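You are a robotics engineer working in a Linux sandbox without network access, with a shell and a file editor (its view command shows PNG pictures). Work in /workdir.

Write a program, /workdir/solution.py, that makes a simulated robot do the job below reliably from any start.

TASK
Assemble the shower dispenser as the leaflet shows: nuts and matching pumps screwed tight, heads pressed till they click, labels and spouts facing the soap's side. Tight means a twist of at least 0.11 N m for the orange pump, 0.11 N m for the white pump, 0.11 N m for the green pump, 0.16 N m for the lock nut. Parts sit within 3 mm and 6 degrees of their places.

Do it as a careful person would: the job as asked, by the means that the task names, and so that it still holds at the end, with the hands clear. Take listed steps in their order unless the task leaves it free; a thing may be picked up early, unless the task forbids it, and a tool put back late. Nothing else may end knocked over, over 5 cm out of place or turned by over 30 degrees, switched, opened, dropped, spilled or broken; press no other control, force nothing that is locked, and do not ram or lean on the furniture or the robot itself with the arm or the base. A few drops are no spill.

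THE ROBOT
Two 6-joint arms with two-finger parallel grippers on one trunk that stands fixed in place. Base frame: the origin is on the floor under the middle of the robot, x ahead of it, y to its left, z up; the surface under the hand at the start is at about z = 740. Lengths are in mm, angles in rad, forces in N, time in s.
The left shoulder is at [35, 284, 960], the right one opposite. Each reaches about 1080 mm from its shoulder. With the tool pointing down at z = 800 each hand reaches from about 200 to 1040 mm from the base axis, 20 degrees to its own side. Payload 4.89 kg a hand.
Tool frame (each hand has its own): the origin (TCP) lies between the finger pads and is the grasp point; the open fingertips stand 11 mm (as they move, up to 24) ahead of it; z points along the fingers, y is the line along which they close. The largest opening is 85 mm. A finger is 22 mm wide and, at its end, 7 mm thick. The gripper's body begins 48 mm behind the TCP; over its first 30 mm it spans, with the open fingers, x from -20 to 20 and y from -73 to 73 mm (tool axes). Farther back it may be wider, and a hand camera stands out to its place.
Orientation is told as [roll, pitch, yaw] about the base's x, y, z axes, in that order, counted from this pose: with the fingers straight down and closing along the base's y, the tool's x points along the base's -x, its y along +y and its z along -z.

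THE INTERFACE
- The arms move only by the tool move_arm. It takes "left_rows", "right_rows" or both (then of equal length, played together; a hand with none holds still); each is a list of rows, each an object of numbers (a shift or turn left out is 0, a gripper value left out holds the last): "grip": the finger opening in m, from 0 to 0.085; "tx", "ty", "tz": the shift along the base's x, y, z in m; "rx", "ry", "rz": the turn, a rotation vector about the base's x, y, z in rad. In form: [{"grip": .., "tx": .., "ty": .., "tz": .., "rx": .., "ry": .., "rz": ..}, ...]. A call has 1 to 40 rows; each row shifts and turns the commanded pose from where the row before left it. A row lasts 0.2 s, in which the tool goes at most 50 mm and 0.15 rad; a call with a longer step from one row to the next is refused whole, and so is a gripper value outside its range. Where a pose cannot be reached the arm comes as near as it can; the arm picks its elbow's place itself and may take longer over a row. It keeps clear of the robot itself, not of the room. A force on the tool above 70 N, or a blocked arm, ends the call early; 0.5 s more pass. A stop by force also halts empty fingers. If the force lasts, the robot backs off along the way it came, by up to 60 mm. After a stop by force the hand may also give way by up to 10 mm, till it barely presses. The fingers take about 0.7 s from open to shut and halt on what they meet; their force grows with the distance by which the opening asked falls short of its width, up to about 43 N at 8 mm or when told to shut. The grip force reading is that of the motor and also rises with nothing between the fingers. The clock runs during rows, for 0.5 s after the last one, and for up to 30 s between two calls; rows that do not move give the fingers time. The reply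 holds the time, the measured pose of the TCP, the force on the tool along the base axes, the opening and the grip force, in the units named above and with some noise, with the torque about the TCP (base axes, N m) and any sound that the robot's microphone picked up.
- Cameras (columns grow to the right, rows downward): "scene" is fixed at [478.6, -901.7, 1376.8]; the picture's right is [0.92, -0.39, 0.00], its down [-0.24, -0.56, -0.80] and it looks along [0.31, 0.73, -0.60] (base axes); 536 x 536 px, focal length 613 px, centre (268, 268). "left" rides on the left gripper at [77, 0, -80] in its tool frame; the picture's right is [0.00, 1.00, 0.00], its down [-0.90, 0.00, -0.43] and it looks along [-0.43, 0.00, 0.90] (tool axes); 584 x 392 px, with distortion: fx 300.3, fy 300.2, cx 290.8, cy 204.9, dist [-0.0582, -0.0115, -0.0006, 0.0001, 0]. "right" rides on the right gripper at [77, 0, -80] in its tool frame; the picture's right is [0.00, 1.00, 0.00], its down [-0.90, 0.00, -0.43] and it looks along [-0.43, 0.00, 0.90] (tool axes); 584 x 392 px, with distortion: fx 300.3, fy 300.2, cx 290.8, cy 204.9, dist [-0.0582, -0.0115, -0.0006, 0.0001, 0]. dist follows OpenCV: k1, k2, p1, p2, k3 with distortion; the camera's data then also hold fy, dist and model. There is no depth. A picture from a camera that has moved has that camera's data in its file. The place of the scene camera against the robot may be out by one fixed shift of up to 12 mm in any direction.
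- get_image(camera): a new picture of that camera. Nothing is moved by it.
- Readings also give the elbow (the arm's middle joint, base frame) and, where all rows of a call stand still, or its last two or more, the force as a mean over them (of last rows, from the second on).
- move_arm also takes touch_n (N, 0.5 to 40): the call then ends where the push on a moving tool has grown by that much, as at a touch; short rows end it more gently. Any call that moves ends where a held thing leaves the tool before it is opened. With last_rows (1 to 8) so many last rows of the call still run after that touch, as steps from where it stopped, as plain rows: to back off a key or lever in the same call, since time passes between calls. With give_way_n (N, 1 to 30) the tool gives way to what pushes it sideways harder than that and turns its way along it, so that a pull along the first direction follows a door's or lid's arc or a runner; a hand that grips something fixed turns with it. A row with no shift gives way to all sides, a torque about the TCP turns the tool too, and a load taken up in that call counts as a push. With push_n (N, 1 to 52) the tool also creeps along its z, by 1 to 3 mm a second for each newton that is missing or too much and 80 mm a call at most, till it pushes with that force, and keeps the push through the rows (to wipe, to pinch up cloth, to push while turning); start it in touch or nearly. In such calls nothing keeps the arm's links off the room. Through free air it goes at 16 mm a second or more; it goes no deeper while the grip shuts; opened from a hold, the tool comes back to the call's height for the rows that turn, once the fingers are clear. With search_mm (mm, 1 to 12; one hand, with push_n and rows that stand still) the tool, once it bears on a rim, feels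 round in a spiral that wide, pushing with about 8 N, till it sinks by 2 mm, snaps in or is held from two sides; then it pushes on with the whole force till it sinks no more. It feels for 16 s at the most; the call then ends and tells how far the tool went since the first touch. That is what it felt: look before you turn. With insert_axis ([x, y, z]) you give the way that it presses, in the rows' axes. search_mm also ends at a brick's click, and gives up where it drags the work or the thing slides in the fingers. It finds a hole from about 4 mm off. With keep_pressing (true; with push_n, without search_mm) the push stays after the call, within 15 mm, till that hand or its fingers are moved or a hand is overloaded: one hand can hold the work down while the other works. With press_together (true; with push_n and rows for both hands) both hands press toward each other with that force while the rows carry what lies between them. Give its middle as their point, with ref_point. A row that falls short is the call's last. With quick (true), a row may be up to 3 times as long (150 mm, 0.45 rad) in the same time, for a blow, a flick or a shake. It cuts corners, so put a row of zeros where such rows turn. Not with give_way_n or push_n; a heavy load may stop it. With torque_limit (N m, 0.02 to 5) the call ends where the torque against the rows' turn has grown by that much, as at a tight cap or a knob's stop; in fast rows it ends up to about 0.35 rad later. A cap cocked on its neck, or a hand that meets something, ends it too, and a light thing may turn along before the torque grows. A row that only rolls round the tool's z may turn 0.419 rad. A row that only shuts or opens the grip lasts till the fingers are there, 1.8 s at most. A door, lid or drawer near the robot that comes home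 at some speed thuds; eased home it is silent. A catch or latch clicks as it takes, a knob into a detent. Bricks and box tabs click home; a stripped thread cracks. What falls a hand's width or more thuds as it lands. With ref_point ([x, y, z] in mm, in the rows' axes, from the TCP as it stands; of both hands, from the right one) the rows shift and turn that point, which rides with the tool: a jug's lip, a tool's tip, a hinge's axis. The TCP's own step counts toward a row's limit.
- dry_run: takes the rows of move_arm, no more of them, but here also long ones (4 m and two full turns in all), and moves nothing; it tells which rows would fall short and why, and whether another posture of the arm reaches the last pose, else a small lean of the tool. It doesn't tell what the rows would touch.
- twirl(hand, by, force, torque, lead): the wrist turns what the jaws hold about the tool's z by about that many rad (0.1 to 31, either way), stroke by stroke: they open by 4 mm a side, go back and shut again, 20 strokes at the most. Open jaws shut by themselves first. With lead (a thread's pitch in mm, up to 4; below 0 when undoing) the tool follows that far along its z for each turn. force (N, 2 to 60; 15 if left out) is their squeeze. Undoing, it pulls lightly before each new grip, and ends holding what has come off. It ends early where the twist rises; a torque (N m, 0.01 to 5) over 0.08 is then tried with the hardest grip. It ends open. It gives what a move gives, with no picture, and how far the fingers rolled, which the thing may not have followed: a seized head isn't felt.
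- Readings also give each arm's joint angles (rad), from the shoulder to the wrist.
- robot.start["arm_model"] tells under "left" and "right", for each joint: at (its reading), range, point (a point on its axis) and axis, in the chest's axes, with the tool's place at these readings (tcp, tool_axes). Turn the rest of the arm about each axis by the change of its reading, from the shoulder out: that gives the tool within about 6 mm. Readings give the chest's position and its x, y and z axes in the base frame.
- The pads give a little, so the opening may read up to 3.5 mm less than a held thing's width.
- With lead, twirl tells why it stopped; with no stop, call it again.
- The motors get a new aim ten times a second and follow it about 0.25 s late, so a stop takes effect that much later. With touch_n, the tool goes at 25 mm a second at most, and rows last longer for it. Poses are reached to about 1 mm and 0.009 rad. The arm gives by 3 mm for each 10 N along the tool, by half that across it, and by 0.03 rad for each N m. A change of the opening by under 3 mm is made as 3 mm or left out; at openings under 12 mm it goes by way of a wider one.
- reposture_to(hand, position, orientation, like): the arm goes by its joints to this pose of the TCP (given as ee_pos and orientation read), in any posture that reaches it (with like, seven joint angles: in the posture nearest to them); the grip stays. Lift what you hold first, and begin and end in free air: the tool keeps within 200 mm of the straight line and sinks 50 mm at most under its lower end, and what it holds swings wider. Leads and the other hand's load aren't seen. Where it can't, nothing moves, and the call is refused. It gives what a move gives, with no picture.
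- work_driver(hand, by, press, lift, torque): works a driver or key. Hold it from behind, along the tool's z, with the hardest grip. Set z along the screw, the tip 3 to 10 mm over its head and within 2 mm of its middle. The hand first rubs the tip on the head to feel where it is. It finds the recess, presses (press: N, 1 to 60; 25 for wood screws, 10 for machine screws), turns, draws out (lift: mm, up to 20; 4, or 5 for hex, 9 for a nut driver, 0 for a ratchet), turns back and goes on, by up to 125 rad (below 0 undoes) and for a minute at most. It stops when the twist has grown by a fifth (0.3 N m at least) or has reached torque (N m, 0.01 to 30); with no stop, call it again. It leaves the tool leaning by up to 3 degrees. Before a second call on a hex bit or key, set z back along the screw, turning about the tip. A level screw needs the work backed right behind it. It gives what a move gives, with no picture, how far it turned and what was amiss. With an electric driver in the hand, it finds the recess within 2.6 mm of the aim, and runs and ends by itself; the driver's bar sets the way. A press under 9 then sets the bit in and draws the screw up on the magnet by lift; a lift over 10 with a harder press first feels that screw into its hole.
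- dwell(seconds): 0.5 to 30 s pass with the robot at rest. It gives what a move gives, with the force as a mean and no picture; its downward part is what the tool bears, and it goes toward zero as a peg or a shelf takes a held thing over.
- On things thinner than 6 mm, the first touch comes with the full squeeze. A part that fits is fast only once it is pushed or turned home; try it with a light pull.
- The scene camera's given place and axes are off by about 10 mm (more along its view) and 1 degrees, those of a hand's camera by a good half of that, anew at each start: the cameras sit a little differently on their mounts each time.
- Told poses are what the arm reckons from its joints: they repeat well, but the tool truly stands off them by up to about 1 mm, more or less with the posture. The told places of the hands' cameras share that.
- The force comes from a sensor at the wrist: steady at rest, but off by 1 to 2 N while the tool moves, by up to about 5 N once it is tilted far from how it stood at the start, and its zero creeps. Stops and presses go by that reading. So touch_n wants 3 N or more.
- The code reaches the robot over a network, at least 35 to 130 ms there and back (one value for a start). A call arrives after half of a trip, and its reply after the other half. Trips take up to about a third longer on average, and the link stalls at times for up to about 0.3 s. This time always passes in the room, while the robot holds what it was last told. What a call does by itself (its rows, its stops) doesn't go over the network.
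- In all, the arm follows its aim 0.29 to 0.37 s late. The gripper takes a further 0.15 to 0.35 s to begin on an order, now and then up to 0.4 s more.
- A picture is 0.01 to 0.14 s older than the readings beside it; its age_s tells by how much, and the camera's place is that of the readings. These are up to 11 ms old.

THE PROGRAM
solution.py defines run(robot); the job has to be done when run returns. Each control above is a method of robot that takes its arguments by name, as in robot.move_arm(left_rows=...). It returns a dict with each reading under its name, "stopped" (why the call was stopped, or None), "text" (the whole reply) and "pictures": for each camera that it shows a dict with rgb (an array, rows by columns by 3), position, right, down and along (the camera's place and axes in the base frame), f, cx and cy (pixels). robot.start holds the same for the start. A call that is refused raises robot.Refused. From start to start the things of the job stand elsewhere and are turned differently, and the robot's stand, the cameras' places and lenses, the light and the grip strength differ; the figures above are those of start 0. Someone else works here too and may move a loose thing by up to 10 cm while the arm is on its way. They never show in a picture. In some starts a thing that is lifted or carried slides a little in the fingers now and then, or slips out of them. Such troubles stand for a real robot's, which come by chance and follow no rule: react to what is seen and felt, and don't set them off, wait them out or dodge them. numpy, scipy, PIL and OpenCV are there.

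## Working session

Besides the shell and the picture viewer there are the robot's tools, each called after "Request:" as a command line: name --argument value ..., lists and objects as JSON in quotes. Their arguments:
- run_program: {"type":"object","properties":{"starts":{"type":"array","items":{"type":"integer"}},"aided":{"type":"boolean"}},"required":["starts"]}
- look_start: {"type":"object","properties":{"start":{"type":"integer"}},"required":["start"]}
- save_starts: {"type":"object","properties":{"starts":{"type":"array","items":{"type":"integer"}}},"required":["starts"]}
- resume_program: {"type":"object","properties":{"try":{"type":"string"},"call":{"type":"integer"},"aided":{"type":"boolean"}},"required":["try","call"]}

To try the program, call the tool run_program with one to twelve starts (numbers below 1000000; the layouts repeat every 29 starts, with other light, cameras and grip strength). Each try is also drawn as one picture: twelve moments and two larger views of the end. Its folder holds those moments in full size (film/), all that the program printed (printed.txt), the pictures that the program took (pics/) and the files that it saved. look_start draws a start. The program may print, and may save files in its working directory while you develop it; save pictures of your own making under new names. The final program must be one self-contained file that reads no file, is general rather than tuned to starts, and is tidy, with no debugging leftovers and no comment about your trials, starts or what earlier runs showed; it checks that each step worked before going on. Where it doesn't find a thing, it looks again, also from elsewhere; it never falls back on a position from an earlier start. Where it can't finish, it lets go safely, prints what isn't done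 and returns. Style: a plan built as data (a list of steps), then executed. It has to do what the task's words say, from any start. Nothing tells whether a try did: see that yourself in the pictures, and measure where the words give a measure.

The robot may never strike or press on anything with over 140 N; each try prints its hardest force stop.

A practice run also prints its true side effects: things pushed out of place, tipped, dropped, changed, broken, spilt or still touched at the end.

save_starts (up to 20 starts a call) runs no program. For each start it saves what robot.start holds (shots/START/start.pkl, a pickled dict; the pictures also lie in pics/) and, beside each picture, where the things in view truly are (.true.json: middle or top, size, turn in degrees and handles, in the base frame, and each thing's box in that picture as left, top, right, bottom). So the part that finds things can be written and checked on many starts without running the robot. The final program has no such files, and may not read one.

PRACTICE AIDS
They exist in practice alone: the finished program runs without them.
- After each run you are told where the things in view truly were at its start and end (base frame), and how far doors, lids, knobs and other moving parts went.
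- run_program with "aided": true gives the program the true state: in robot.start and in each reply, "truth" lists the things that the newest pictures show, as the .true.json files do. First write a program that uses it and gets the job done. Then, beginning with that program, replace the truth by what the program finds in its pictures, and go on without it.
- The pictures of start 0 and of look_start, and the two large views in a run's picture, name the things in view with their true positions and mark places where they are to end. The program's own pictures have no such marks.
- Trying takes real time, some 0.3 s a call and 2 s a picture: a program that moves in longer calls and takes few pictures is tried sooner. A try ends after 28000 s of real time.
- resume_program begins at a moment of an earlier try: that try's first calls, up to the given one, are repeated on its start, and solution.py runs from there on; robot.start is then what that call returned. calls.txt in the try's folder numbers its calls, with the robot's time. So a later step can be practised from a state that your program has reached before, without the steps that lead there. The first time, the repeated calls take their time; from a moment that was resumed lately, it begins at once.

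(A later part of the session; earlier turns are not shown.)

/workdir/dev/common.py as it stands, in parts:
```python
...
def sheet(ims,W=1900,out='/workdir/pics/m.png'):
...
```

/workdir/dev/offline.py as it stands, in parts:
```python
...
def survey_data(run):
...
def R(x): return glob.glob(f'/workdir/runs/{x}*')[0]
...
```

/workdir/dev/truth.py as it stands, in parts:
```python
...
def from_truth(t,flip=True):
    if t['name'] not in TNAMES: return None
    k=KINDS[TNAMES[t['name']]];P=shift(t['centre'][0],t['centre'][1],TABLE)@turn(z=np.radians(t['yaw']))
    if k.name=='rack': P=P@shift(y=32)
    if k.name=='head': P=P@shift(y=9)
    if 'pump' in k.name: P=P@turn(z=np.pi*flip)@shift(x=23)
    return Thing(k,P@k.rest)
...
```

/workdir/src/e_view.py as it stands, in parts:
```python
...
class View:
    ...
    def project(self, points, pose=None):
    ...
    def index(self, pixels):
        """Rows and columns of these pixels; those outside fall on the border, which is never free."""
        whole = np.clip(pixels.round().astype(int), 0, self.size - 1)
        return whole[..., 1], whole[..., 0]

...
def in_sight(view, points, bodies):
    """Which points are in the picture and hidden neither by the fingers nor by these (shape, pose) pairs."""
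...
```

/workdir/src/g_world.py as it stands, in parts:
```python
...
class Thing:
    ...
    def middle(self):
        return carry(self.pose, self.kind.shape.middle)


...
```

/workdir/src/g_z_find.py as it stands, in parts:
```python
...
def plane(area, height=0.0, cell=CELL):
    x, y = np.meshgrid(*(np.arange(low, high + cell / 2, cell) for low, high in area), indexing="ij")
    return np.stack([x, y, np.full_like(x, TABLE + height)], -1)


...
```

```bash
cd /workdir; cat src/h_hand.py src/i_plan.py
```

```text
# ---------------------------------------------------------------- the hands

def gripper_spheres(opening):
    """Spheres (x, y, z, radius) in the tool frame that cover fingers, knuckles, body and camera."""
    inner, tip = opening / 2, fingertip(opening)
    half = [(x * (0.85 if z < 5 else 1), inner + 3.5, tip - z, 3.6)
            for x in (-7.5, -2.5, 2.5, 7.5) for z in (3.6, 8.5, 15, 22, 29, 36)]
    half += [(0, inner + 7, tip - 14, 7), (0, inner + 8, tip - 24, 8), (0, inner + 10, tip - 34, 10),
             (0, inner + 14, tip - 46, 17), (0, 45 + inner / 4, -64, 23), (0, 26, -68, 23), (0, 44, -90, 25)]
    middle = [(0, 0, -69, 22), (0, 0, -105, 44), (0, 0, -135, 44), (-42, 0, -104, 27), (-42, 0, -128, 27),
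              (85, 0, -92, 30), (58, 0, -112, 20)]
    return np.array(half + [(x, -y, z, r) for x, y, z, r in half] + middle)


class Link:
    """The robot, with the newest value of each of its readings."""

    def __init__(self, robot):
        self.robot, self.readings = robot, dict(robot.start)

    def call(self, control, **arguments):
        try:
            reply = getattr(self.robot, control)(**arguments)
        except self.robot.Refused as refusal:
            raise Failed(f"{control} was refused: {refusal}") from refusal
        self.readings.update(reply)
        return reply


class Hand:
    def __init__(self, link, name):
        self.link, self.name = link, name
        self.side = 1 if name == "left" else -1
        self.arm = Kinematics(link.readings["arm_model"][name], np.array(link.readings["chest position"]))
        self.mount = np.eye(4)  # the error of the camera's told place on the hand
        self.offset = np.zeros(3)  # the error of the hand's told place
        self.aim = self.pose  # the commanded pose, from which rows count
        self.held = None  # the thing in the fingers
        self.hold = None  # its pose in the tool frame
        self.shown = None  # that pose as the camera makes it out

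    @property
    def pose(self):
        pose = shift(*self.link.readings[self.name + "_ee_pos"] + self.offset)
        angles = self.link.readings[self.name + "_orientation"]
        pose[:3, :3] = Rotation.from_euler("xyz", angles).as_matrix() @ DOWN[:3, :3]
        return pose

    @property
    def opening(self):
        return float(np.clip(self.link.readings[self.name + "_gripper_width"], 0, 86))

    @property
    def force(self):
        return np.array(self.link.readings[self.name + "_wrist_force"])

    def spheres(self, poses, opening):
        """Spheres that cover hand and arm at each of these poses, and which poses are within reach."""
        poses = np.asarray(poses).reshape(-1, 4, 4)
        joints, fine = self.arm.joints(poses)
        centres, radii = self.arm.bulk(joints)
        arm = np.concatenate([centres, np.broadcast_to(radii[:, None] + 8, (*centres.shape[:2], 1))], 2)
        return np.concatenate([carry_spheres(poses, gripper_spheres(opening)), arm], 1), fine

    def rows(self, rows, **options):
        """Plays these rows and returns the last reply, which tells if they were stopped."""
        for first in range(0, len(rows), 40):
            reply = self.link.call("move_arm", **{self.name + "_rows": rows[first:first + 40]}, **options)
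            if reply["stopped"]:
                break
        astray = distance(self.aim, self.pose) > 3 or np.linalg.norm(rotation_between(self.aim, self.pose)) > 0.03
        if reply["stopped"] or astray:
            self.aim = self.pose
        return reply

    def follow(self, poses, grip=None, rest=2, **options):
        """Goes through these poses, a row each, and stays for `rest` rows."""
        rows = []
        for pose in poses:
            step = np.r_[(pose - self.aim)[:3, 3] / 1000, rotation_between(self.aim, pose)]
            rows.append(dict(zip(("tx", "ty", "tz", "rx", "ry", "rz"), step.tolist())))
            self.aim = pose
        rows += [{"tz": 0.0}] * rest
        if grip is not None:
            rows[0] = {**rows[0], "grip": grip / 1000}
        return self.rows(rows, **options)

    def move(self, poses, grip=None):
        """Goes through these poses in free air."""
        reply = self.follow(poses, grip)
        if reply["stopped"]:
            raise Failed(f"stopped on the way: {reply['stopped']}")
        self.aim = between(self.aim, self.pose, 0.3)

    def feel(self, goal, force, step=5.0):
        """Goes straight toward the goal till something pushes back with that force. Tells if something did."""
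        start = self.aim
        reply = self.follow(line(start, goal, step), rest=0, touch_n=force)
        if reply["stopped"] and "row's line" in reply["stopped"]:
            way = (goal - start)[:3, 3]
            self.aim = between(start, goal, (self.pose - start)[:3, 3] @ way / (way @ way))
        note("feel", reply["stopped"] and reply["stopped"][:60], (self.pose - goal)[:3, 3].round(2), self.force)
        return bool(reply["stopped"])

    def search(self, force, width):
        """Feels round for an opening below the held thing and presses it in."""
        reply = self.rows([{"tz": 0.0}] * 3, push_n=force, search_mm=width, insert_axis=[0, 0, -1])
        note("search", [v for k, v in reply.items() if "first touch" in k], (reply["stopped"] or "")[30:70], self.force)
        self.aim = self.pose

    def twirl(self, **arguments):
        reply = self.link.call("twirl", hand=self.name, **arguments)
        self.aim = self.pose
        return reply

    def grip(self, opening):
        return self.rows([{"grip": min(opening, OPEN) / 1000}])

    def look(self):
        picture = self.link.call("get_image", camera=self.name)["pictures"][self.name]
        return View(picture, self.pose, self.opening, self.mount, self.offset)


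# ---------------------------------------------------------------- choosing paths and grasps

STANDOFF = 65.0  # from how far the fingers go straight at a thing


def route(world, hand, goal, opening):
    """The lowest clear path to the goal: up, across and down."""
    start, arm = hand.aim, hand.arm

    def gaps(poses):
        spheres, fine = hand.spheres(poses, max(opening, hand.opening))
        if hand.held:
            spheres = np.concatenate([spheres, carry_spheres(poses @ hand.hold, hand.held.kind.shape.spheres)], 1)
        return np.where(fine, np.minimum(world.gaps(spheres, hand.held), heights(spheres)), -np.inf)

    def climb(pose, level):
        return [arm.within_reach(step) for step in line(pose, shift(z=max(level - pose[2, 3], 0)) @ pose, 30)]

    least_up, least_down = np.minimum(gaps(np.array([arm.within_reach(start), goal])) - 1, 3)
    sideways = [turn(z=angle) @ (50, 0, 0, 0) for angle in np.radians(range(0, 360, 45))]
    for aside in [np.zeros(3), *sideways]:
        out = line(start, shift(*aside[:3]) @ start, 10) if aside.any() else [start]
        for rise in (0, 30, 60, 90, 120, 160, 200, 260):
            level = min(start[2, 3], goal[2, 3]) + rise
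            up, down = out + climb(out[-1], level), [goal] + climb(goal, level)
            across = arm.sweep(up[-1], down[-1])
            if (gaps(np.array(up[-1:] + across)).min() > 18 and gaps(np.array(up)).min() > least_up
                    and gaps(np.array(down)).min() > least_down):
                return up + up[-1:] + across + down[::-1]
    raise Failed("no clear path")


@dataclass(eq=False)
class Way:
    """Which hand takes a thing how, and to which pose."""
    hand: Hand
    grasp: Grasp
    goal: np.ndarray


def tilts_of(poses):
    return np.arccos(np.clip(-poses[..., 2, 2], -1, 1))


def grasp_costs(world, hands, thing, poses, rise, least_room, most_tilt, wanted=True):
    """What it costs to hold the thing, by pose, hand and grasp; infinite where it can't be done.

    The hand needs room to come straight at the thing, to close or open, and to rise with it.
    """
    grasps = thing.kind.grasps
    tools = np.array(poses)[:, None] @ np.array([grasp.pose for grasp in grasps])
    widths = np.array([grasp.width for grasp in grasps])
    costs = np.full((len(poses), len(hands), len(grasps)), np.inf)
    wanted = np.broadcast_to(wanted, costs.shape)
    for (number, hand), sample in itertools.product(enumerate(hands), {g.width: g for g in grasps}.values()):
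        chosen = wanted[:, number] & (widths == sample.width) & (tilts_of(tools) < most_tilt)
        chosen &= abs(tools[..., 2, 1]) < 0.25
        room = np.full(chosen.shape, np.inf)
        stations = [(shift(z=up) @ tools, sample.width) for up in (0, rise, rise / 2)]
        stations += [(tools @ shift(z=-back), sample.wide) for back in np.linspace(0, STANDOFF, 4)]
        for station, opening in stations:
            if chosen.any():
                spheres, fine = hand.spheres(station[chosen], opening)
                fine &= heights(spheres) > 1.2
                gaps = np.full(len(fine), -1.0)
                gaps[fine] = world.gaps(spheres[fine], thing)
                room[chosen] = np.minimum(room[chosen], gaps)
                chosen &= room > least_room
        roll = hand.arm.joints(tools[chosen])[0][:, 5]
        costs[:, number][chosen] = tilts_of(tools[chosen]) ** 2 + 0.01 * roll ** 2 + 1 / (1 + room[chosen])
    return costs + [grasp.cost / 2 for grasp in grasps]


def free_spots(world, hands, thing):
    """Places on the table with room round them, those first that both hands reach with ease."""
    hull = ConvexHull(world.table)
    axes = [np.arange(low, high, 20) for low, high in zip(hull.min_bound, hull.max_bound)]
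    spots = np.stack(np.meshgrid(*axes), -1).reshape(-1, 2)
    spots = spots[(spots @ hull.equations[:, :2].T + hull.equations[:, 2]).max(1) < -10]
    radius = np.linalg.norm(thing.kind.shape.high[:2]) + 15
    room = world.gaps(np.array([[(x, y, TABLE + z, radius) for z in (10, 60)] for x, y in spots]), thing)
    reach = np.max([np.linalg.norm(spots - hand.arm.base[:2], axis=1) for hand in hands], 0)
    chosen = []
    for spot in spots[room > 0][np.argsort((reach - 4 * room)[room > 0])]:
        if all(np.linalg.norm(spot - other) > 35 for other in chosen):
            chosen.append(spot)
    return chosen[:20]


def choose_way(world, hands, thing, seat):
    """The best way to bring the thing to its seat, else to a stopover on the table. Also tells which it is."""
    kind = thing.kind

    def cheapest(costs, poses):
        pose, hand, grasp = np.unravel_index(costs.argmin(), costs.shape)
        return Way(hands[hand], kind.grasps[grasp], poses[pose])

    seats = [seat @ turn(z=2 * np.pi * step / kind.turns) for step in range(kind.turns)]
    taking = grasp_costs(world, hands, thing, [thing.pose], 25, 1.5, 1.1)
    seating = grasp_costs(world, hands, thing, shift(z=kind.drop) @ seats, kind.entry, 0.3, kind.lean)
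    if np.isfinite(taking + seating).any():
        return cheapest(taking + seating, seats), True
    if np.isfinite(taking).any() and np.isfinite(seating).any():
        for spot in free_spots(world, hands, thing):
            poses = np.array([shift(*spot, TABLE) @ turn(z=np.radians(yaw)) @ kind.rest for yaw in range(0, 360, 30)])
            clear = world.gaps(carry_spheres(poses, kind.shape.spheres), thing) > 15
            wanted = clear[:, None, None] & (np.isfinite(taking) | np.isfinite(seating).any(0))
            halting = grasp_costs(world, hands, thing, poses, 25, 4, 1.1, wanted)
            costs = taking + halting + (halting + seating.min(0)).min((1, 2), keepdims=True)
            if np.isfinite(costs).any():
                return cheapest(costs, poses), False
    raise Failed(f"no way to take the {kind.name} to its seat")
```

```bash
cd /workdir; cat src/k_job.py; for f in dev/aided.py dev/truth.py dev/offline.py dev/tfind.py dev/g2.py dev/show.py dev/lib.py dev/x4.py dev/x1.py; do echo "## $f"; cat $f; done
```

```text
# ---------------------------------------------------------------- the job

def tool_pose(x, y, z, yaw=0.0, pitch=0.0):
    return shift(x, y, z) @ turn(z=yaw) @ turn(y=pitch) @ DOWN


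def aimed(point, away, yaw, pitch):
    """The tool's pose that shows the point from this far away, clear of the fingers."""
    return tool_pose(*point, yaw, pitch) @ shift(*-(np.array([77, 0, -80]) + away * unit([-0.35, 0, 0.94])))


def note(*words):
    pass


class Job:
    def __init__(self, robot):
        self.link = Link(robot)
        self.hands = [Hand(self.link, name) for name in HANDS]
        self.world = World()

    @property
    def rack(self):
        return self.world.named("rack")[0]

    # ---- moving

    def park(self, hand):
        goal = tool_pose(430, hand.side * 560, 1120)
        if distance(hand.pose, goal) > 20:
            self.go(hand, goal)

    def go(self, hand, goal, opening=None):
        hand.move(route(self.world, hand, goal, opening or 0.0), opening)

    def travel(self, hand, goal, opening=None):
        for other in self.hands:
            if other is not hand:
                self.park(other)
        self.go(hand, goal, opening)

    # ---- measuring

    def measure(self, thing, views, reach=4.0):
        pose, share = fit_edges(thing.kind.shape, thing.pose, views, (reach, reach, 0, 0, 0, reach / 40),
                                self.world.bodies(thing))
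        note("measure", thing.kind.name, (pose - thing.pose)[:3, 3].round(2), round(wrap(yaw_of(pose) - yaw_of(thing.pose)), 3), round(share, 2))
        return pose, share

    def seen_hold(self, hand, view, guess):
        """The pose in the tool frame at which the held thing shows, and the share of its edges found."""
        frame = view.tool @ shift(z=fingertip(hand.opening) - 6)
        pose, share = fit_edges(hand.held.kind.shape, view.tool @ guess, [view], (2, 0.3, 2, 0.005, 0.05, 0.005), (), frame)
        return inverse(view.tool) @ pose, share

    def measure_hold(self, hand, view):
        """Follows a slide in the fingers: the thing is compared with how it showed before."""
        shape = hand.held.kind.shape
        seen, share = self.seen_hold(hand, view, hand.shown)
        slide = np.linalg.norm(carry(seen, shape.spheres[:, :3]) - carry(hand.shown, shape.spheres[:, :3]), axis=1).max()
        note("hold", hand.held.kind.name, (seen - hand.shown)[:3, 3].round(2), rotation_between(hand.shown, seen).round(3), round(share, 2), round(slide, 2))
        if slide > 1.5:
            hand.hold, hand.shown = seen @ inverse(hand.shown) @ hand.hold, seen
        hand.held.pose = view.tool @ hand.hold

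    # ---- taking and letting go

    def look_down(self, hand, point, near, opening=None):
        """A view from straight above the point, with the hand turned as in the pose `near`, if it gets there."""
        try:
            self.travel(hand, tool_pose(*point, yaw_of(near @ DOWN)) @ shift(x=-77, z=-80), opening)
        except Failed:
            return []
        return [hand.look()]

    def take(self, thing, hand, grasp):
        top = thing.middle + UP * (thing.kind.shape.high[2] - thing.kind.shape.middle[2]) * thing.pose[2, 2]
        views = self.look_down(hand, top, thing.pose @ grasp.pose, grasp.wide)
        self.travel(hand, thing.pose @ grasp.pose @ shift(z=-STANDOFF), grasp.wide)
        thing.pose, share = self.measure(thing, views + [hand.look()])
        goal = thing.pose @ grasp.pose
        hand.move(line(hand.aim, goal @ shift(z=-STANDOFF / 2)))
        if hand.feel(goal, 8):
            raise Failed("the fingers met something")
        hand.grip(grasp.width - 10)
        note("gripped", hand.opening, hand.force, (inverse(goal) @ hand.pose)[:3, 3].round(2))
        if abs(hand.opening - grasp.width + 1) > 4:
            raise Failed("the fingers missed")
        off = inverse(goal) @ hand.pose
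        hand.held = thing
        hand.hold = inverse(grasp.pose @ shift(x=off[0, 3], z=off[2, 3]) @ turn(y=off[0, 2]))
        hand.shown, share = self.seen_hold(hand, hand.look(), hand.hold)
        note("shown", (hand.shown - hand.hold)[:3, 3].round(2), rotation_between(hand.hold, hand.shown).round(3), round(share, 2))

    def let_go(self, hand, grasp):
        if hand.held:
            hand.held.pose = hand.pose @ hand.hold
        hand.held = None
        hand.grip(grasp.loose)
        hand.move(line(hand.aim, hand.aim @ shift(z=-STANDOFF), 15))

    def fetch(self, thing, seat):
        """Takes the thing so that it can be seated, by way of a stopover if need be."""
        for _ in range(3):
            way, direct = choose_way(self.world, self.hands, thing, self.rack.pose @ seat)
            note("way", thing.kind.name, way.hand.name, direct, tilts_of(thing.pose @ way.grasp.pose).round(2), tilts_of(way.goal @ way.grasp.pose).round(2))
            self.take(thing, way.hand, way.grasp)
            if direct:
                return way
            hand = way.hand
            self.travel(hand, shift(z=25) @ way.goal @ inverse(hand.hold))
            self.measure_hold(hand, hand.look())
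            hand.feel(shift(z=-3) @ way.goal @ inverse(hand.hold), 4)
            self.let_go(hand, way.grasp)
            thing.pose = way.goal
        raise Failed("could not take it")

    def present(self, thing, seat):
        """Brings the thing over its seat. Returns the way and the tool's pose with the thing seated."""
        way = self.fetch(thing, seat)
        hand, seat = way.hand, inverse(self.rack.pose) @ way.goal
        above = shift(z=thing.kind.entry)
        aside = shift(*way.goal[:3, 1] * 45 + UP * 25) if thing.kind.name == "bar" else shift()
        self.travel(hand, hand.arm.within_reach(aside @ above @ way.goal @ inverse(hand.hold)))
        view = hand.look()
        self.measure_hold(hand, view)
        self.world.move_rack(self.measure(self.rack, [view], 2.0)[0])
        goal = self.rack.pose @ seat @ inverse(hand.hold)
        hand.move(line(hand.aim, above @ goal, 10))
        return way, goal

    def lower(self, hand, goal, within):
        """Lowers the held thing till it is this near the goal, feeling for the opening where it bears on a rim."""
        for _ in range(5):
            hand.feel(shift(z=goal[2, 3] - 3 - hand.aim[2, 3]) @ hand.aim, 4, 3)
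            if hand.pose[2, 3] - goal[2, 3] < within:
                return
            hand.search(8, 3)
        raise Failed("it did not go in")

    def check(self, thing, seat, view):
        thing.pose = self.rack.pose @ seat
        pose, share = fit_edges(thing.kind.shape, thing.pose, [view], (2, 2, 2, 0.01, 0.01, 0.05), self.world.bodies(thing))
        note("check", thing.kind.name, (inverse(thing.pose) @ pose)[:3, 3].round(2), rotation_between(thing.pose, pose).round(3), round(share, 2))
        thing.seat = seat

    def lay(self, thing, seat):
        way, goal = self.present(thing, seat)
        hand = way.hand
        self.lower(hand, goal, 2.5)
        self.let_go(hand, way.grasp)
        self.check(thing, seat, hand.look())

    def loose(self, name):
        return [thing for thing in self.world.named(name) if thing.seat is None][0]
## dev/aided.py

import pickle,time,os
_n=[0]
def note(*w): print(f"[{_job.link.n} {_job.link.readings['time_s']:.0f}s]",*w,flush=True)
_call=Link.call
def call(self,control,**a):
    self.n=getattr(self,'n',0)+1
    r=_call(self,control,**a)
    if control not in('move_arm','get_image') or r.get('heard'):
        h=a.get('hand') or [k for k in a if k.endswith('_rows')][0][:-5]
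        note(control,{k:v for k,v in a.items() if not k.endswith('_rows')},'->',r[h+'_ee_pos'],r[h+'_orientation'],r[h+'_gripper_width'],{k:r[k] for k in ('heard','fingers rolled','strokes','stopped') if r.get(k)})
    if control=='get_image': self.pic=r['pictures'][a['camera']]
    return r
Link.call=call
_look=Hand.look
def look(self):
    v=_look(self)
    pickle.dump(dict(pic=self.link.pic,tool=self.pose,opening=self.opening,mount=self.mount,offset=self.offset,hand=self.name,truth=self.link.readings.get('truth'),
        held=self.held and (self.held.kind.name,self.hold),things=[(t.kind.name,t.pose,t is self.held) for t in _job.world.things]),open(f'v{self.link.n:04d}.pkl','wb'))
    v.n=self.link.n
    return v
Hand.look=look
def save_state(job):
    pickle.dump(dict(things=[(t.kind.name,t.pose,t.seat) for t in job.world.things],mounts=[h.mount for h in job.hands],wall=job.world.wall,table=job.world.table,model=job.link.readings['arm_model']),open(f's{job.link.n:04d}.pkl','wb'))
    note('STATE')
def begin(robot,state=None):
    global _job
    if state:
        st=pickle.load(open(state,'rb'));robot.start.setdefault('arm_model',st['model'])
    _job=job=Job(robot);job.link.n=int(state[-8:-4]) if state else 0
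    if state:
        job.world.things=[Thing(KINDS[n],p,s) for n,p,s in st['things']];job.world.wall=st['wall'];job.world.table=st['table']
        for h,m in zip(job.hands,st['mounts']): h.mount=m
    return job
def aided_survey(job):
    seen={};V=[]
    for hand,other in (job.hands[::-1],job.hands):
        other.follow(other.arm.sweep(other.pose,tool_pose(430,other.side*560,1120)))
        ys=(-560,-360,-160) if hand.side<0 else (330,150,-30);vs=[]
        for p in [(720,ys[0],1040,0,0.0),(720,ys[1],1040,-0.8,0),(720,ys[1],1040,0,0),(720,ys[1],1040,0.8,0),(720,ys[2],1040,0,0),(780,ys[1],1010,hand.side*-1.7,0.0),(620,ys[1],1000,0,-0.35),(740,ys[1],1060,0,0.3)]:
            hand.follow(hand.arm.sweep(hand.pose,tool_pose(*p)),rest=2);vs.append(hand.look())
            for t in job.link.readings['truth']: seen[t['name']+str(t['centre'])]=t
        hand.mount=calibrate(vs)
        for v in vs: v.remount(hand.mount)
        V+=vs
    W=job.world
    for t in seen.values():
        c=[from_truth(t,f) for f in ((0,1) if 'pump' in t['name'].split()[-1] else (0,))]
        if c[0] is None: continue
        r=[fit_edges(x.kind.shape,x.pose,V,(2,2,0,0,0,0.03)) for x in c];i=int(np.argmax([q[1] for q in r]))
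        c[i].pose=r[i][0];W.things.append(c[i])
    W.table=[t.pose[:2,3] for t in W.things];W.wall=max(job.rack.pose[0,3]+200,max(t.pose[0,3] for t in W.things)+70)
    note('things',len(W.things))
    save_state(job)
## dev/truth.py
TNAMES={'shower rack':'rack','shampoo bottle':'orange bottle','conditioner bottle':'white bottle','body wash bottle':'green bottle','lock bar':'bar','bar rest':'bar rest','lock nut':'nut','orange pump':'orange pump','white pump':'white pump','green pump':'green pump','pump head':'head','teal soap dish':'dish','pink soap':'soap','pump holder':'holder'}
def from_truth(t,flip=True):
    if t['name'] not in TNAMES: return None
    k=KINDS[TNAMES[t['name']]];P=shift(t['centre'][0],t['centre'][1],TABLE)@turn(z=np.radians(t['yaw']))
    if k.name=='rack': P=P@shift(y=32)
    if k.name=='head': P=P@shift(y=9)
    if 'pump' in k.name: P=P@turn(z=np.pi*flip)@shift(x=23)
    return Thing(k,P@k.rest)
def start_things(s):
    import json
    seen={}
    for c in ['scene','left','right']:
        for t in json.load(open(f'/workdir/shots/{s}/pics/000_{c}.true.json'))['things']: seen[(t['name'],tuple(t['centre']))]=t
    return [x for x in map(from_truth,seen.values()) if x]
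## dev/offline.py
exec(open('/workdir/dev/common.py').read());exec(src(*'abcdefghijklm'))
exec(open('/workdir/dev/ortho.py').read());exec(open('/workdir/dev/truth.py').read())
np.set_printoptions(suppress=True,linewidth=170,precision=2)
class Rb:
    def __init__(s,n=0): s.start=pickle.load(open(f'/workdir/shots/{n}/start.pkl','rb'))
def offjob(state,n=0):
    st=pickle.load(open(state,'rb'));job=Job(Rb(n))
    job.world.things=[Thing(KINDS[k],p,s) for k,p,s in st['things']];job.world.wall=st['wall'];job.world.table=st['table']
    return job
def survey_data(run):
    d=pickle.load(open(run+'/data.pkl','rb'));V=[]
    cache=run+'/mounts.pkl';M=pickle.load(open(cache,'rb')) if os.path.exists(cache) else {}
    for h in HANDS:
        ss=[s for s in d['store'] if s['hand']==h];vs=[]
        for s in ss:
            if 'read' in s: vs.append(View(s['pic'],toolpose(s['read'],h),s['read'][h+'_gripper_width'],np.eye(4)))
            else: vs.append(View({**s['pic'],'rgb':cv2.imdecode(s['pic']['rgb'],1)},s['tool'],s['opening'],np.eye(4)))
        if 'read' in ss[0]: vs=vs[:8]
        if h not in M: M[h]=calibrate(vs)
        for v in vs: v.remount(M[h]);v.hand=h
        V+=vs
    pickle.dump(M,open(cache,'wb'))
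    T=d['things'];return V,list(T.values() if isinstance(T,dict) else T)
def R(x): return glob.glob(f'/workdir/runs/{x}*')[0]
def lv(run,n):
    d=pickle.load(open(f'{run}/v{int(n):04d}.pkl','rb'));v=View(d['pic'],d['tool'],d['opening'],d['mount'],d.get('offset',0.0));v.d=d
    v.items=[(KINDS[k].shape,d['tool']@d['held'][1] if h else p) for k,p,h in d['things']];v.names=[k for k,p,h in d['things']]
    return v
## dev/tfind.py
exec(open('/workdir/dev/offline.py').read())
if os.environ.get('V'): note=print
ims=[]
for r in sys.argv[1:]:
    t0=time.time();V,T=survey_data(R(r));W=World()
    for h in HANDS:
        vs=[v for v in V if v.hand==h];w=table_colour(vs)
        for v in vs: v.wood=w
    F=Finder(V,W);out=[]
    for n in ['rack','orange bottle','white bottle','green bottle','bar','dish','soap','holder','head','head','head','orange pump','green pump','white pump','nut','nut']:
        k=KINDS[n];t=F.find(k,[k.rest])
        if t is None: out.append(n+' MISSING');continue
        if n=='rack': W.wall=F.wall()
        if 'bottle' in n:
            e=label_evidence(t,V,W.bodies(t));out.append(str(e))
            t.pose=t.pose@turn(z=np.pi/2*np.argmax(np.nan_to_num(e,nan=0.5)))
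        c=[x for q in T for f in (0,1) for x in [from_truth(q,f)] if x and x.kind is k]
        g=min(c,key=lambda x:distance(x.pose,t.pose));a=np.linalg.norm(rotation_between(g.pose,t.pose));a=abs(wrap(a*k.turns))/k.turns if 'pump' not in n else a
        if distance(g.pose,t.pose)>3 or (a>0.06 and n!='nut'): out.append(f'{n} off {distance(g.pose,t.pose):.1f} {a:.2f}')
    print(r,f'{time.time()-t0:.0f}s',out,W.wall_at([-600,-400,-200,0,200]),flush=True)
## dev/g2.py
def run(robot):
    job=begin(robot);seen={};store=[]
    for hand,other in (job.hands[::-1],job.hands):
        other.move(other.arm.sweep(other.aim,tool_pose(430,other.side*560,1120)))
        m=-360 if hand.side<0 else 150;s=hand.side
        for x,y,z,yaw,pitch in [(700,200,1040,0,0.0),(820,180,1040,0,-0.15),(720,0,1040,0.8,0),(620,0,1000,0,-0.35),(740,0,1060,0,0.3),(720,0,1040,-0.8,0),(780,0,1010,-1.7,0),(820,-20,1040,0,-0.15),(800,-200,1040,-0.3,-0.15),(700,-200,1040,0,0)]:
            P=tool_pose(x,m+s*y,z,s*yaw,pitch)
            if not hand.arm.joints([P])[1][0]: print('unreachable',hand.name,x,y)
            hand.move(hand.arm.sweep(hand.aim,hand.arm.within_reach(P)));v=_look(hand)
            pic=dict(job.link.pic);pic['rgb']=cv2.imencode('.png',pic['rgb'])[1]
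            store.append(dict(hand=hand.name,pic=pic,tool=hand.pose,opening=hand.opening))
            for t in job.link.readings['truth']: seen[t['name']+str(t['centre'])]=t
    pickle.dump(dict(store=store,things=list(seen.values()),model=job.link.readings['arm_model']),open('data.pkl','wb'))
## dev/show.py
exec(open('/workdir/dev/common.py').read());exec(src('a','b','c','d','e','f','g'))
def lv(run,n):
    d=pickle.load(open(f'{run}/v{int(n):04d}.pkl','rb'));v=View(d['pic'],d['tool'],d['opening'],d['mount'],d.get('offset',0.0));v.d=d
    v.items=[(KINDS[k].shape,d['tool']@d['held'][1] if h else p) for k,p,h in d['things']];v.names=[k for k,p,h in d['things']]
    return v
def R(x): return glob.glob(f'/workdir/runs/{x}*')[0]
if __name__=='__main__':
    run=R(sys.argv[1]);ims=[];k=float(os.environ.get('K',1.6))
    for n in sys.argv[2:]:
        raw=n.endswith('r');v=lv(run,n.rstrip('r'))
        im=cv2.resize(v.rgb[::-1,::-1,::-1],None,fx=k,fy=k,interpolation=cv2.INTER_CUBIC) if raw or not v.items else overlay(v,v.items,k,crop=False)
        im=np.ascontiguousarray(im);cv2.putText(im,n,(5,20),0,0.7,(0,0,255),2);ims.append(im)
    sheet(ims)
## dev/lib.py
exec(open('/workdir/dev/common.py').read());exec(src('a','b','c','d','e','f','g'))
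def lv(run,n):
    d=pickle.load(open(f'{run}/v{int(n):04d}.pkl','rb'));v=View(d['pic'],d['tool'],d['opening'],d['mount'],d.get('offset',0.0));v.d=d
    v.items=[(KINDS[k].shape,d['tool']@d['held'][1] if h else p) for k,p,h in d['things']];v.names=[k for k,p,h in d['things']]
    return v
def R(x): return glob.glob(f'/workdir/runs/{x}*')[0]
exec(open('/workdir/dev/ortho.py').read());exec(open('/workdir/dev/truth.py').read())
## dev/x4.py
def run(robot):
    job=begin(robot,'/workdir/runs/016_start0/s0172.pkl');h=job.hands[1]
    t=job.world.named('white pump')[0];t.seat=None;t.pose=job.rack.pose@shift(z=138.5)
    g=grasps(0,28.6,(90,),(7,),(0,))[0]
    job.take(t,h,g);goal=job.rack.pose@shift(z=138.5)@inverse(h.hold)
    h.feel(shift(z=-4)@h.aim,4,2)
    for i in range(6):
        r=h.twirl(by=6,force=15,torque=0.16,lead=3.0)
        if i==0: print(list(r))
        note('z',(h.pose-goal)[:3,3]);h.look()
        if r['stopped']: break
    job.let_go(h,g);v=h.look();job.world.move_rack(job.measure(job.rack,[v])[0])
    p,sh=fit_edges(t.kind.shape,job.rack.pose@shift(z=128),[v],(1,1,5,0,0,0));t.pose=p;t.seat=inverse(job.rack.pose)@p;note(t.seat[:3,3],sh);save_state(job)
    z=t.seat[2,3]
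    t=job.loose('head');seat=shift(z=z+20)
    way,goal=job.present(t,seat);h=way.hand
    h.feel(shift(z=-4)@goal,4,2);h.look()
    for f in (10,15,20,25,30,35,40):
        r=h.rows([{'tz':0.0}]*4,push_n=f);note(f,(h.pose-goal)[:3,3],r.get(h.name+'_mean force'),r.get('heard'));h.aim=h.pose
        if r.get('heard'): break
    h.look();job.let_go(h,way.grasp);job.check(t,seat,h.look());save_state(job)
    job.lay(job.loose('dish'),shift(y=TRAY,z=FLOOR));save_state(job)
    job.lay(job.loose('soap'),shift(y=TRAY,z=FLOOR+3));save_state(job)
## dev/x1.py
def run(robot):
    job=begin(robot,'/workdir/runs/008_start0/s0034.pkl')
    job.world.move_rack(shift(813.2,-101.3,740)@turn(z=np.radians(-82.45)))
    job.loose('bar').pose[2,3]=751.5
    for c,x in zip(COLOURS,(-72,0,72)):
        job.lay(job.loose(c+' bottle'),shift(x=x,z=FLOOR));save_state(job)
    job.lay(job.loose('bar'),shift(z=FLOOR+SHOULDER));save_state(job)
    t=job.loose('nut');seat=shift(x=126,z=111)
    way,goal=job.present(t,seat);h=way.hand
    h.feel(shift(z=-2)@goal,4,2);h.look()
    h.search(8,2);note('z',(h.pose-goal)[:3,3]);h.look()
    for i in range(4):
        r=h.twirl(by=20,force=15,torque=0.2,lead=1.0)
        note('z',(h.pose-goal)[:3,3]);h.look()
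        if r['stopped']: break
    job.let_go(h,way.grasp);job.check(t,seat,h.look());save_state(job)
```

View /workdir/start0/pics/000_scene.png

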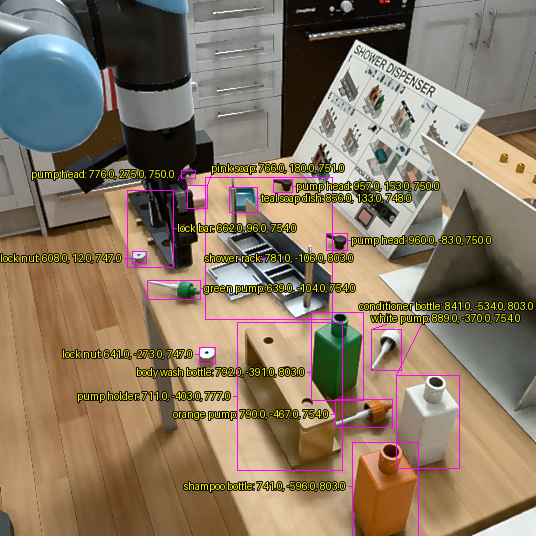

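```bash
cd /workdir; cat dev/common.py dev/ortho.py; ls runs; ls runs/018_start72; du -sh runs
```

```text
import pickle,glob,sys,time,os
def src(*names):
    return ''.join(open(f).read() for n in names for f in sorted(glob.glob(f'/workdir/src/{n}_*.py')))
def toolpose(r,h):
    P=np.eye(4);P[:3,:3]=Rotation.from_euler('xyz',r[h+'_orientation']).as_matrix()@DOWN[:3,:3];P[:3,3]=r[h+'_ee_pos'];return P
def mountof(x): return shift(*x[:3])@turn(*np.array(x[3:6])/1000)
def overlay(view,items,k=3,pad=25,crop=True):
    im=cv2.resize(view.rgb[:,:,::-1],None,fx=k,fy=k,interpolation=cv2.INTER_CUBIC);allp=[]
    for shape,pose in items:
        p,d=trace(view,shape,pose,2.5);s=in_sight(view,p,items);uv=view.project(p[s]);allp.append(uv)
        for u in (uv+0.5)*k-0.5: cv2.circle(im,tuple((u*8).round().astype(int)),6,(255,0,255),-1,cv2.LINE_AA,3)
    uv=np.vstack(allp)
    if crop and len(uv):
        a=np.maximum(uv.min(0)-pad/2,0).astype(int)*k;b=(uv.max(0)+pad/2).astype(int)*k
        im=im[a[1]:b[1],a[0]:b[0]]
    return im[::-1,::-1]
def sheet(ims,W=1900,out='/workdir/pics/m.png'):
    rows=[];cur=[];w=0
    for im in ims:
        if w+im.shape[1]>W and cur: rows.append(cur);cur=[];w=0
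        cur.append(im[:,:W]);w+=im.shape[1]
    rows.append(cur);R=[]
    for r in rows:
        H=max(i.shape[0] for i in r);a=np.hstack([cv2.copyMakeBorder(np.ascontiguousarray(i),0,H-i.shape[0],0,0,0) for i in r]);R.append(cv2.copyMakeBorder(a,0,0,0,W-a.shape[1],0))
    cv2.imwrite(out,np.vstack(R))
def ortho(v,P,z,x0,x1,y0,y1,k=8,axis='z',grid=10):
    xs=np.arange(x0,x1,1/k);ys=np.arange(y1,y0,-1/k);X,Y=np.meshgrid(xs,ys);Z=np.full_like(X,z)
    pts=np.stack({'z':(X,Y,Z),'y':(X,Z,Y),'x':(Z,X,Y)}[axis],-1)
    uv=v.project(carry(P,pts)).astype(np.float32);im=cv2.remap(v.rgb[:,:,::-1],uv,None,cv2.INTER_CUBIC)
    im=np.ascontiguousarray(im)
    for x in range(int(np.ceil(x0/grid)*grid),int(x1),grid):
        for y in range(int(np.ceil(y0/grid)*grid),int(y1),grid): cv2.circle(im,(int(round((x-x0)*k)),int(round((y1-y)*k))),1,(0,0,255),-1)
        cv2.putText(im,str(x),(int((x-x0)*k)-8,12),0,0.4,(255,0,0),1)
    for y in range(int(np.ceil(y0/grid)*grid),int(y1),grid): cv2.putText(im,str(y),(0,int((y1-y)*k)+4),0,0.4,(255,0,0),1)
    return im
002_start1
004_start0
005_start0
006_start29
006_start30
006_start31
007_start29
007_start30
007_start31
007_start36
008_start0
009_start0
010_start0
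011_start0
012_start0
013_start0
014_start0
015_start0
016_start0
017_start0
018_start65
018_start72
018_start75
calls.txt
data.pkl
film
film.png
mounts.pkl
pics
printed.txt
solution.py
426M	runs
```

```bash
cd /workdir; export OMP_NUM_THREADS=1 OPENBLAS_NUM_THREADS=1; cat > dev/mosaic.py <<'E'
exec(open('/workdir/dev/offline.py').read())
ims=[]
for r in sys.argv[1:]:
    V,T=survey_data(R(r));P=plane(((500,1300),(-850,600)),0,1.6);tot=np.zeros((*P.shape[:2],3));cnt=1e-9
    for v in V:
        at=v.index(v.project(P));w=v.free[at]*(300/np.linalg.norm(P-v.eye,axis=-1))**12
        tot+=v.rgb[at]*w[...,None];cnt=cnt+w
    im=(tot/cnt[...,None]).astype(np.uint8)[::-1,::-1,::-1].copy()
    for x in range(500,1301,100): cv2.putText(im,str(x),(0,int((1300-x)/1.6)),0,0.4,(0,0,255),1)
    for y in range(-800,601,200): cv2.putText(im,str(y),(int((600-y)/1.6),12),0,0.4,(0,0,255),1)
    ims.append(im)
sheet(ims)
E
python dev/mosaic.py 018_start72 018_start65 018_start75 007_start29
```

```text
(no output)
```

View /workdir/pics/m.png

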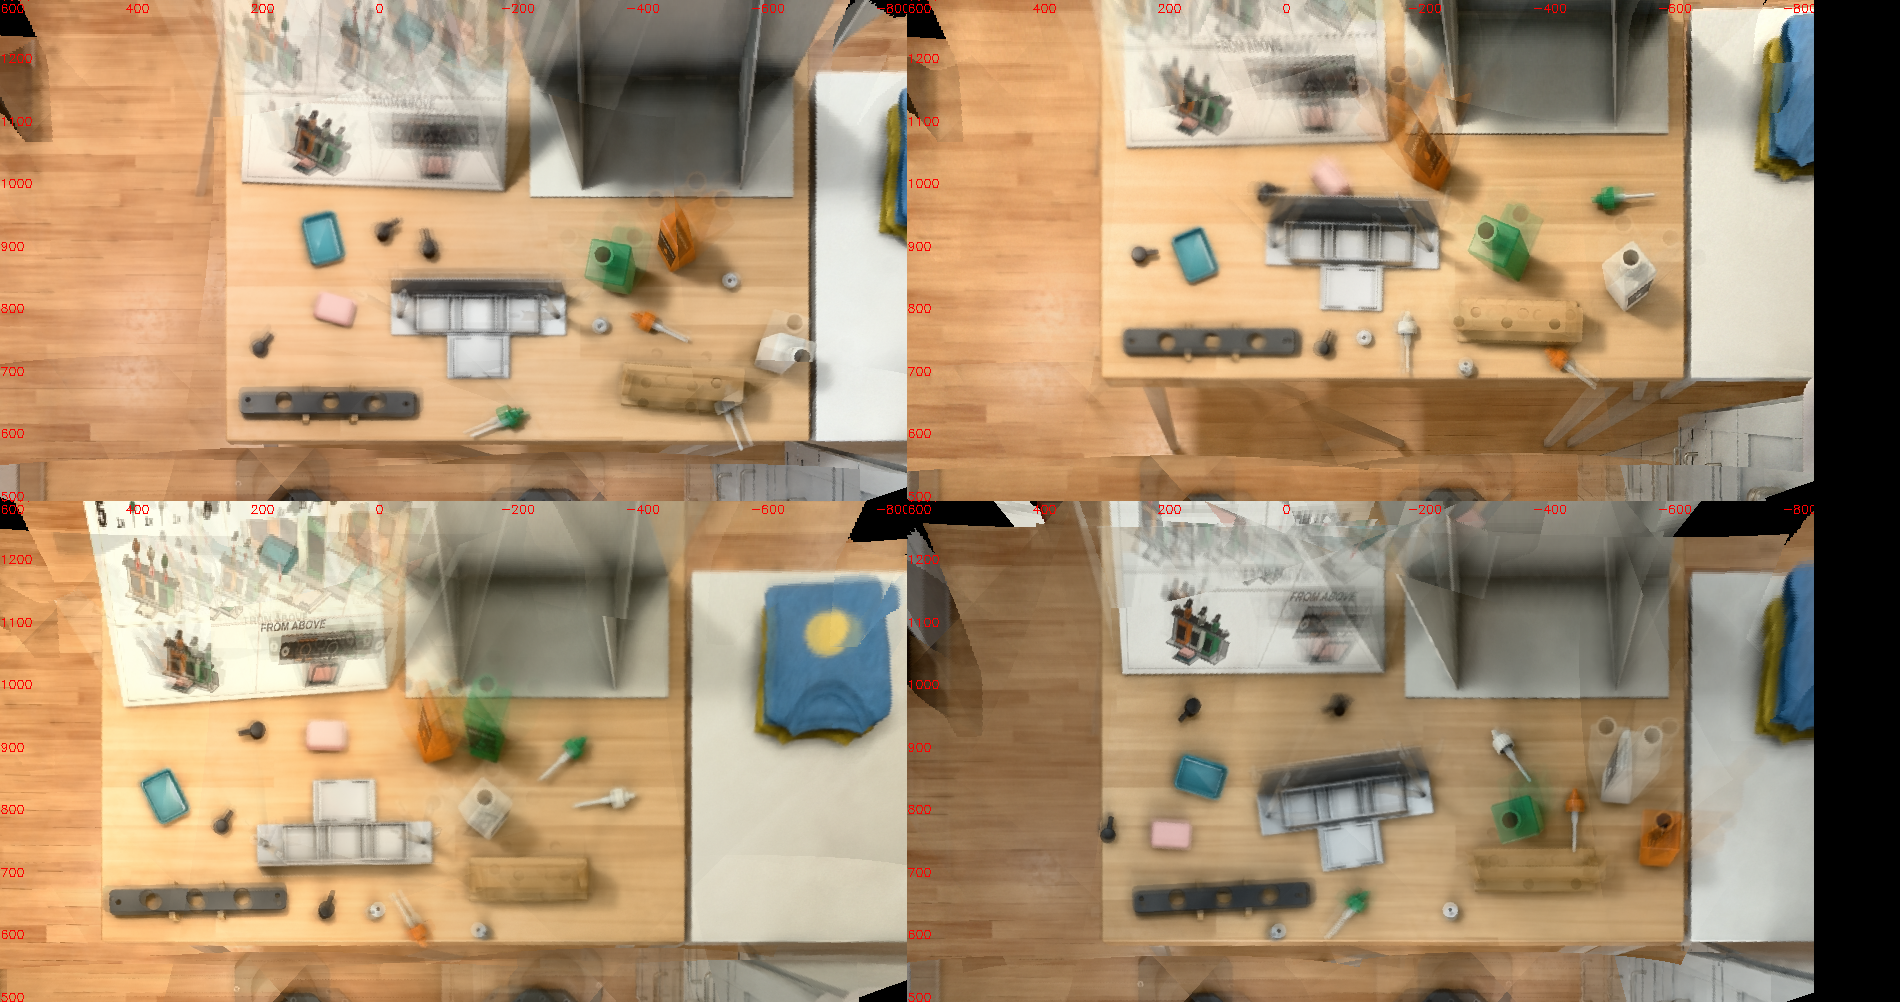

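```bash
cd /workdir; export OMP_NUM_THREADS=1 OPENBLAS_NUM_THREADS=1; cat > dev/t1.py <<'E'
exec(open('/workdir/dev/offline.py').read())
ims=[]
for r in sys.argv[1:]:
    V,T=survey_data(R(r));h=[from_truth(t) for t in T if t['name']=='pump holder'][0]
    vs=sorted(V,key=lambda v:np.linalg.norm(v.eye-h.middle))
    vs=[v for v in vs if in_sight(v,np.array([h.middle]),[])[0]][:4]
    for v in vs[:3]:
        p=v.project(h.middle[None])[0].astype(int);im=cv2.copyMakeBorder(v.rgb,150,150,150,150,0)[p[1]+70:p[1]+230,p[0]:p[0]+300]
        ims.append(cv2.resize(im[::-1,::-1,::-1],None,fx=2,fy=2,interpolation=cv2.INTER_CUBIC))
sheet(ims)
E
python dev/t1.py 018_start72 018_start65 018_start75 007_start30
```

```text
(no output)
```

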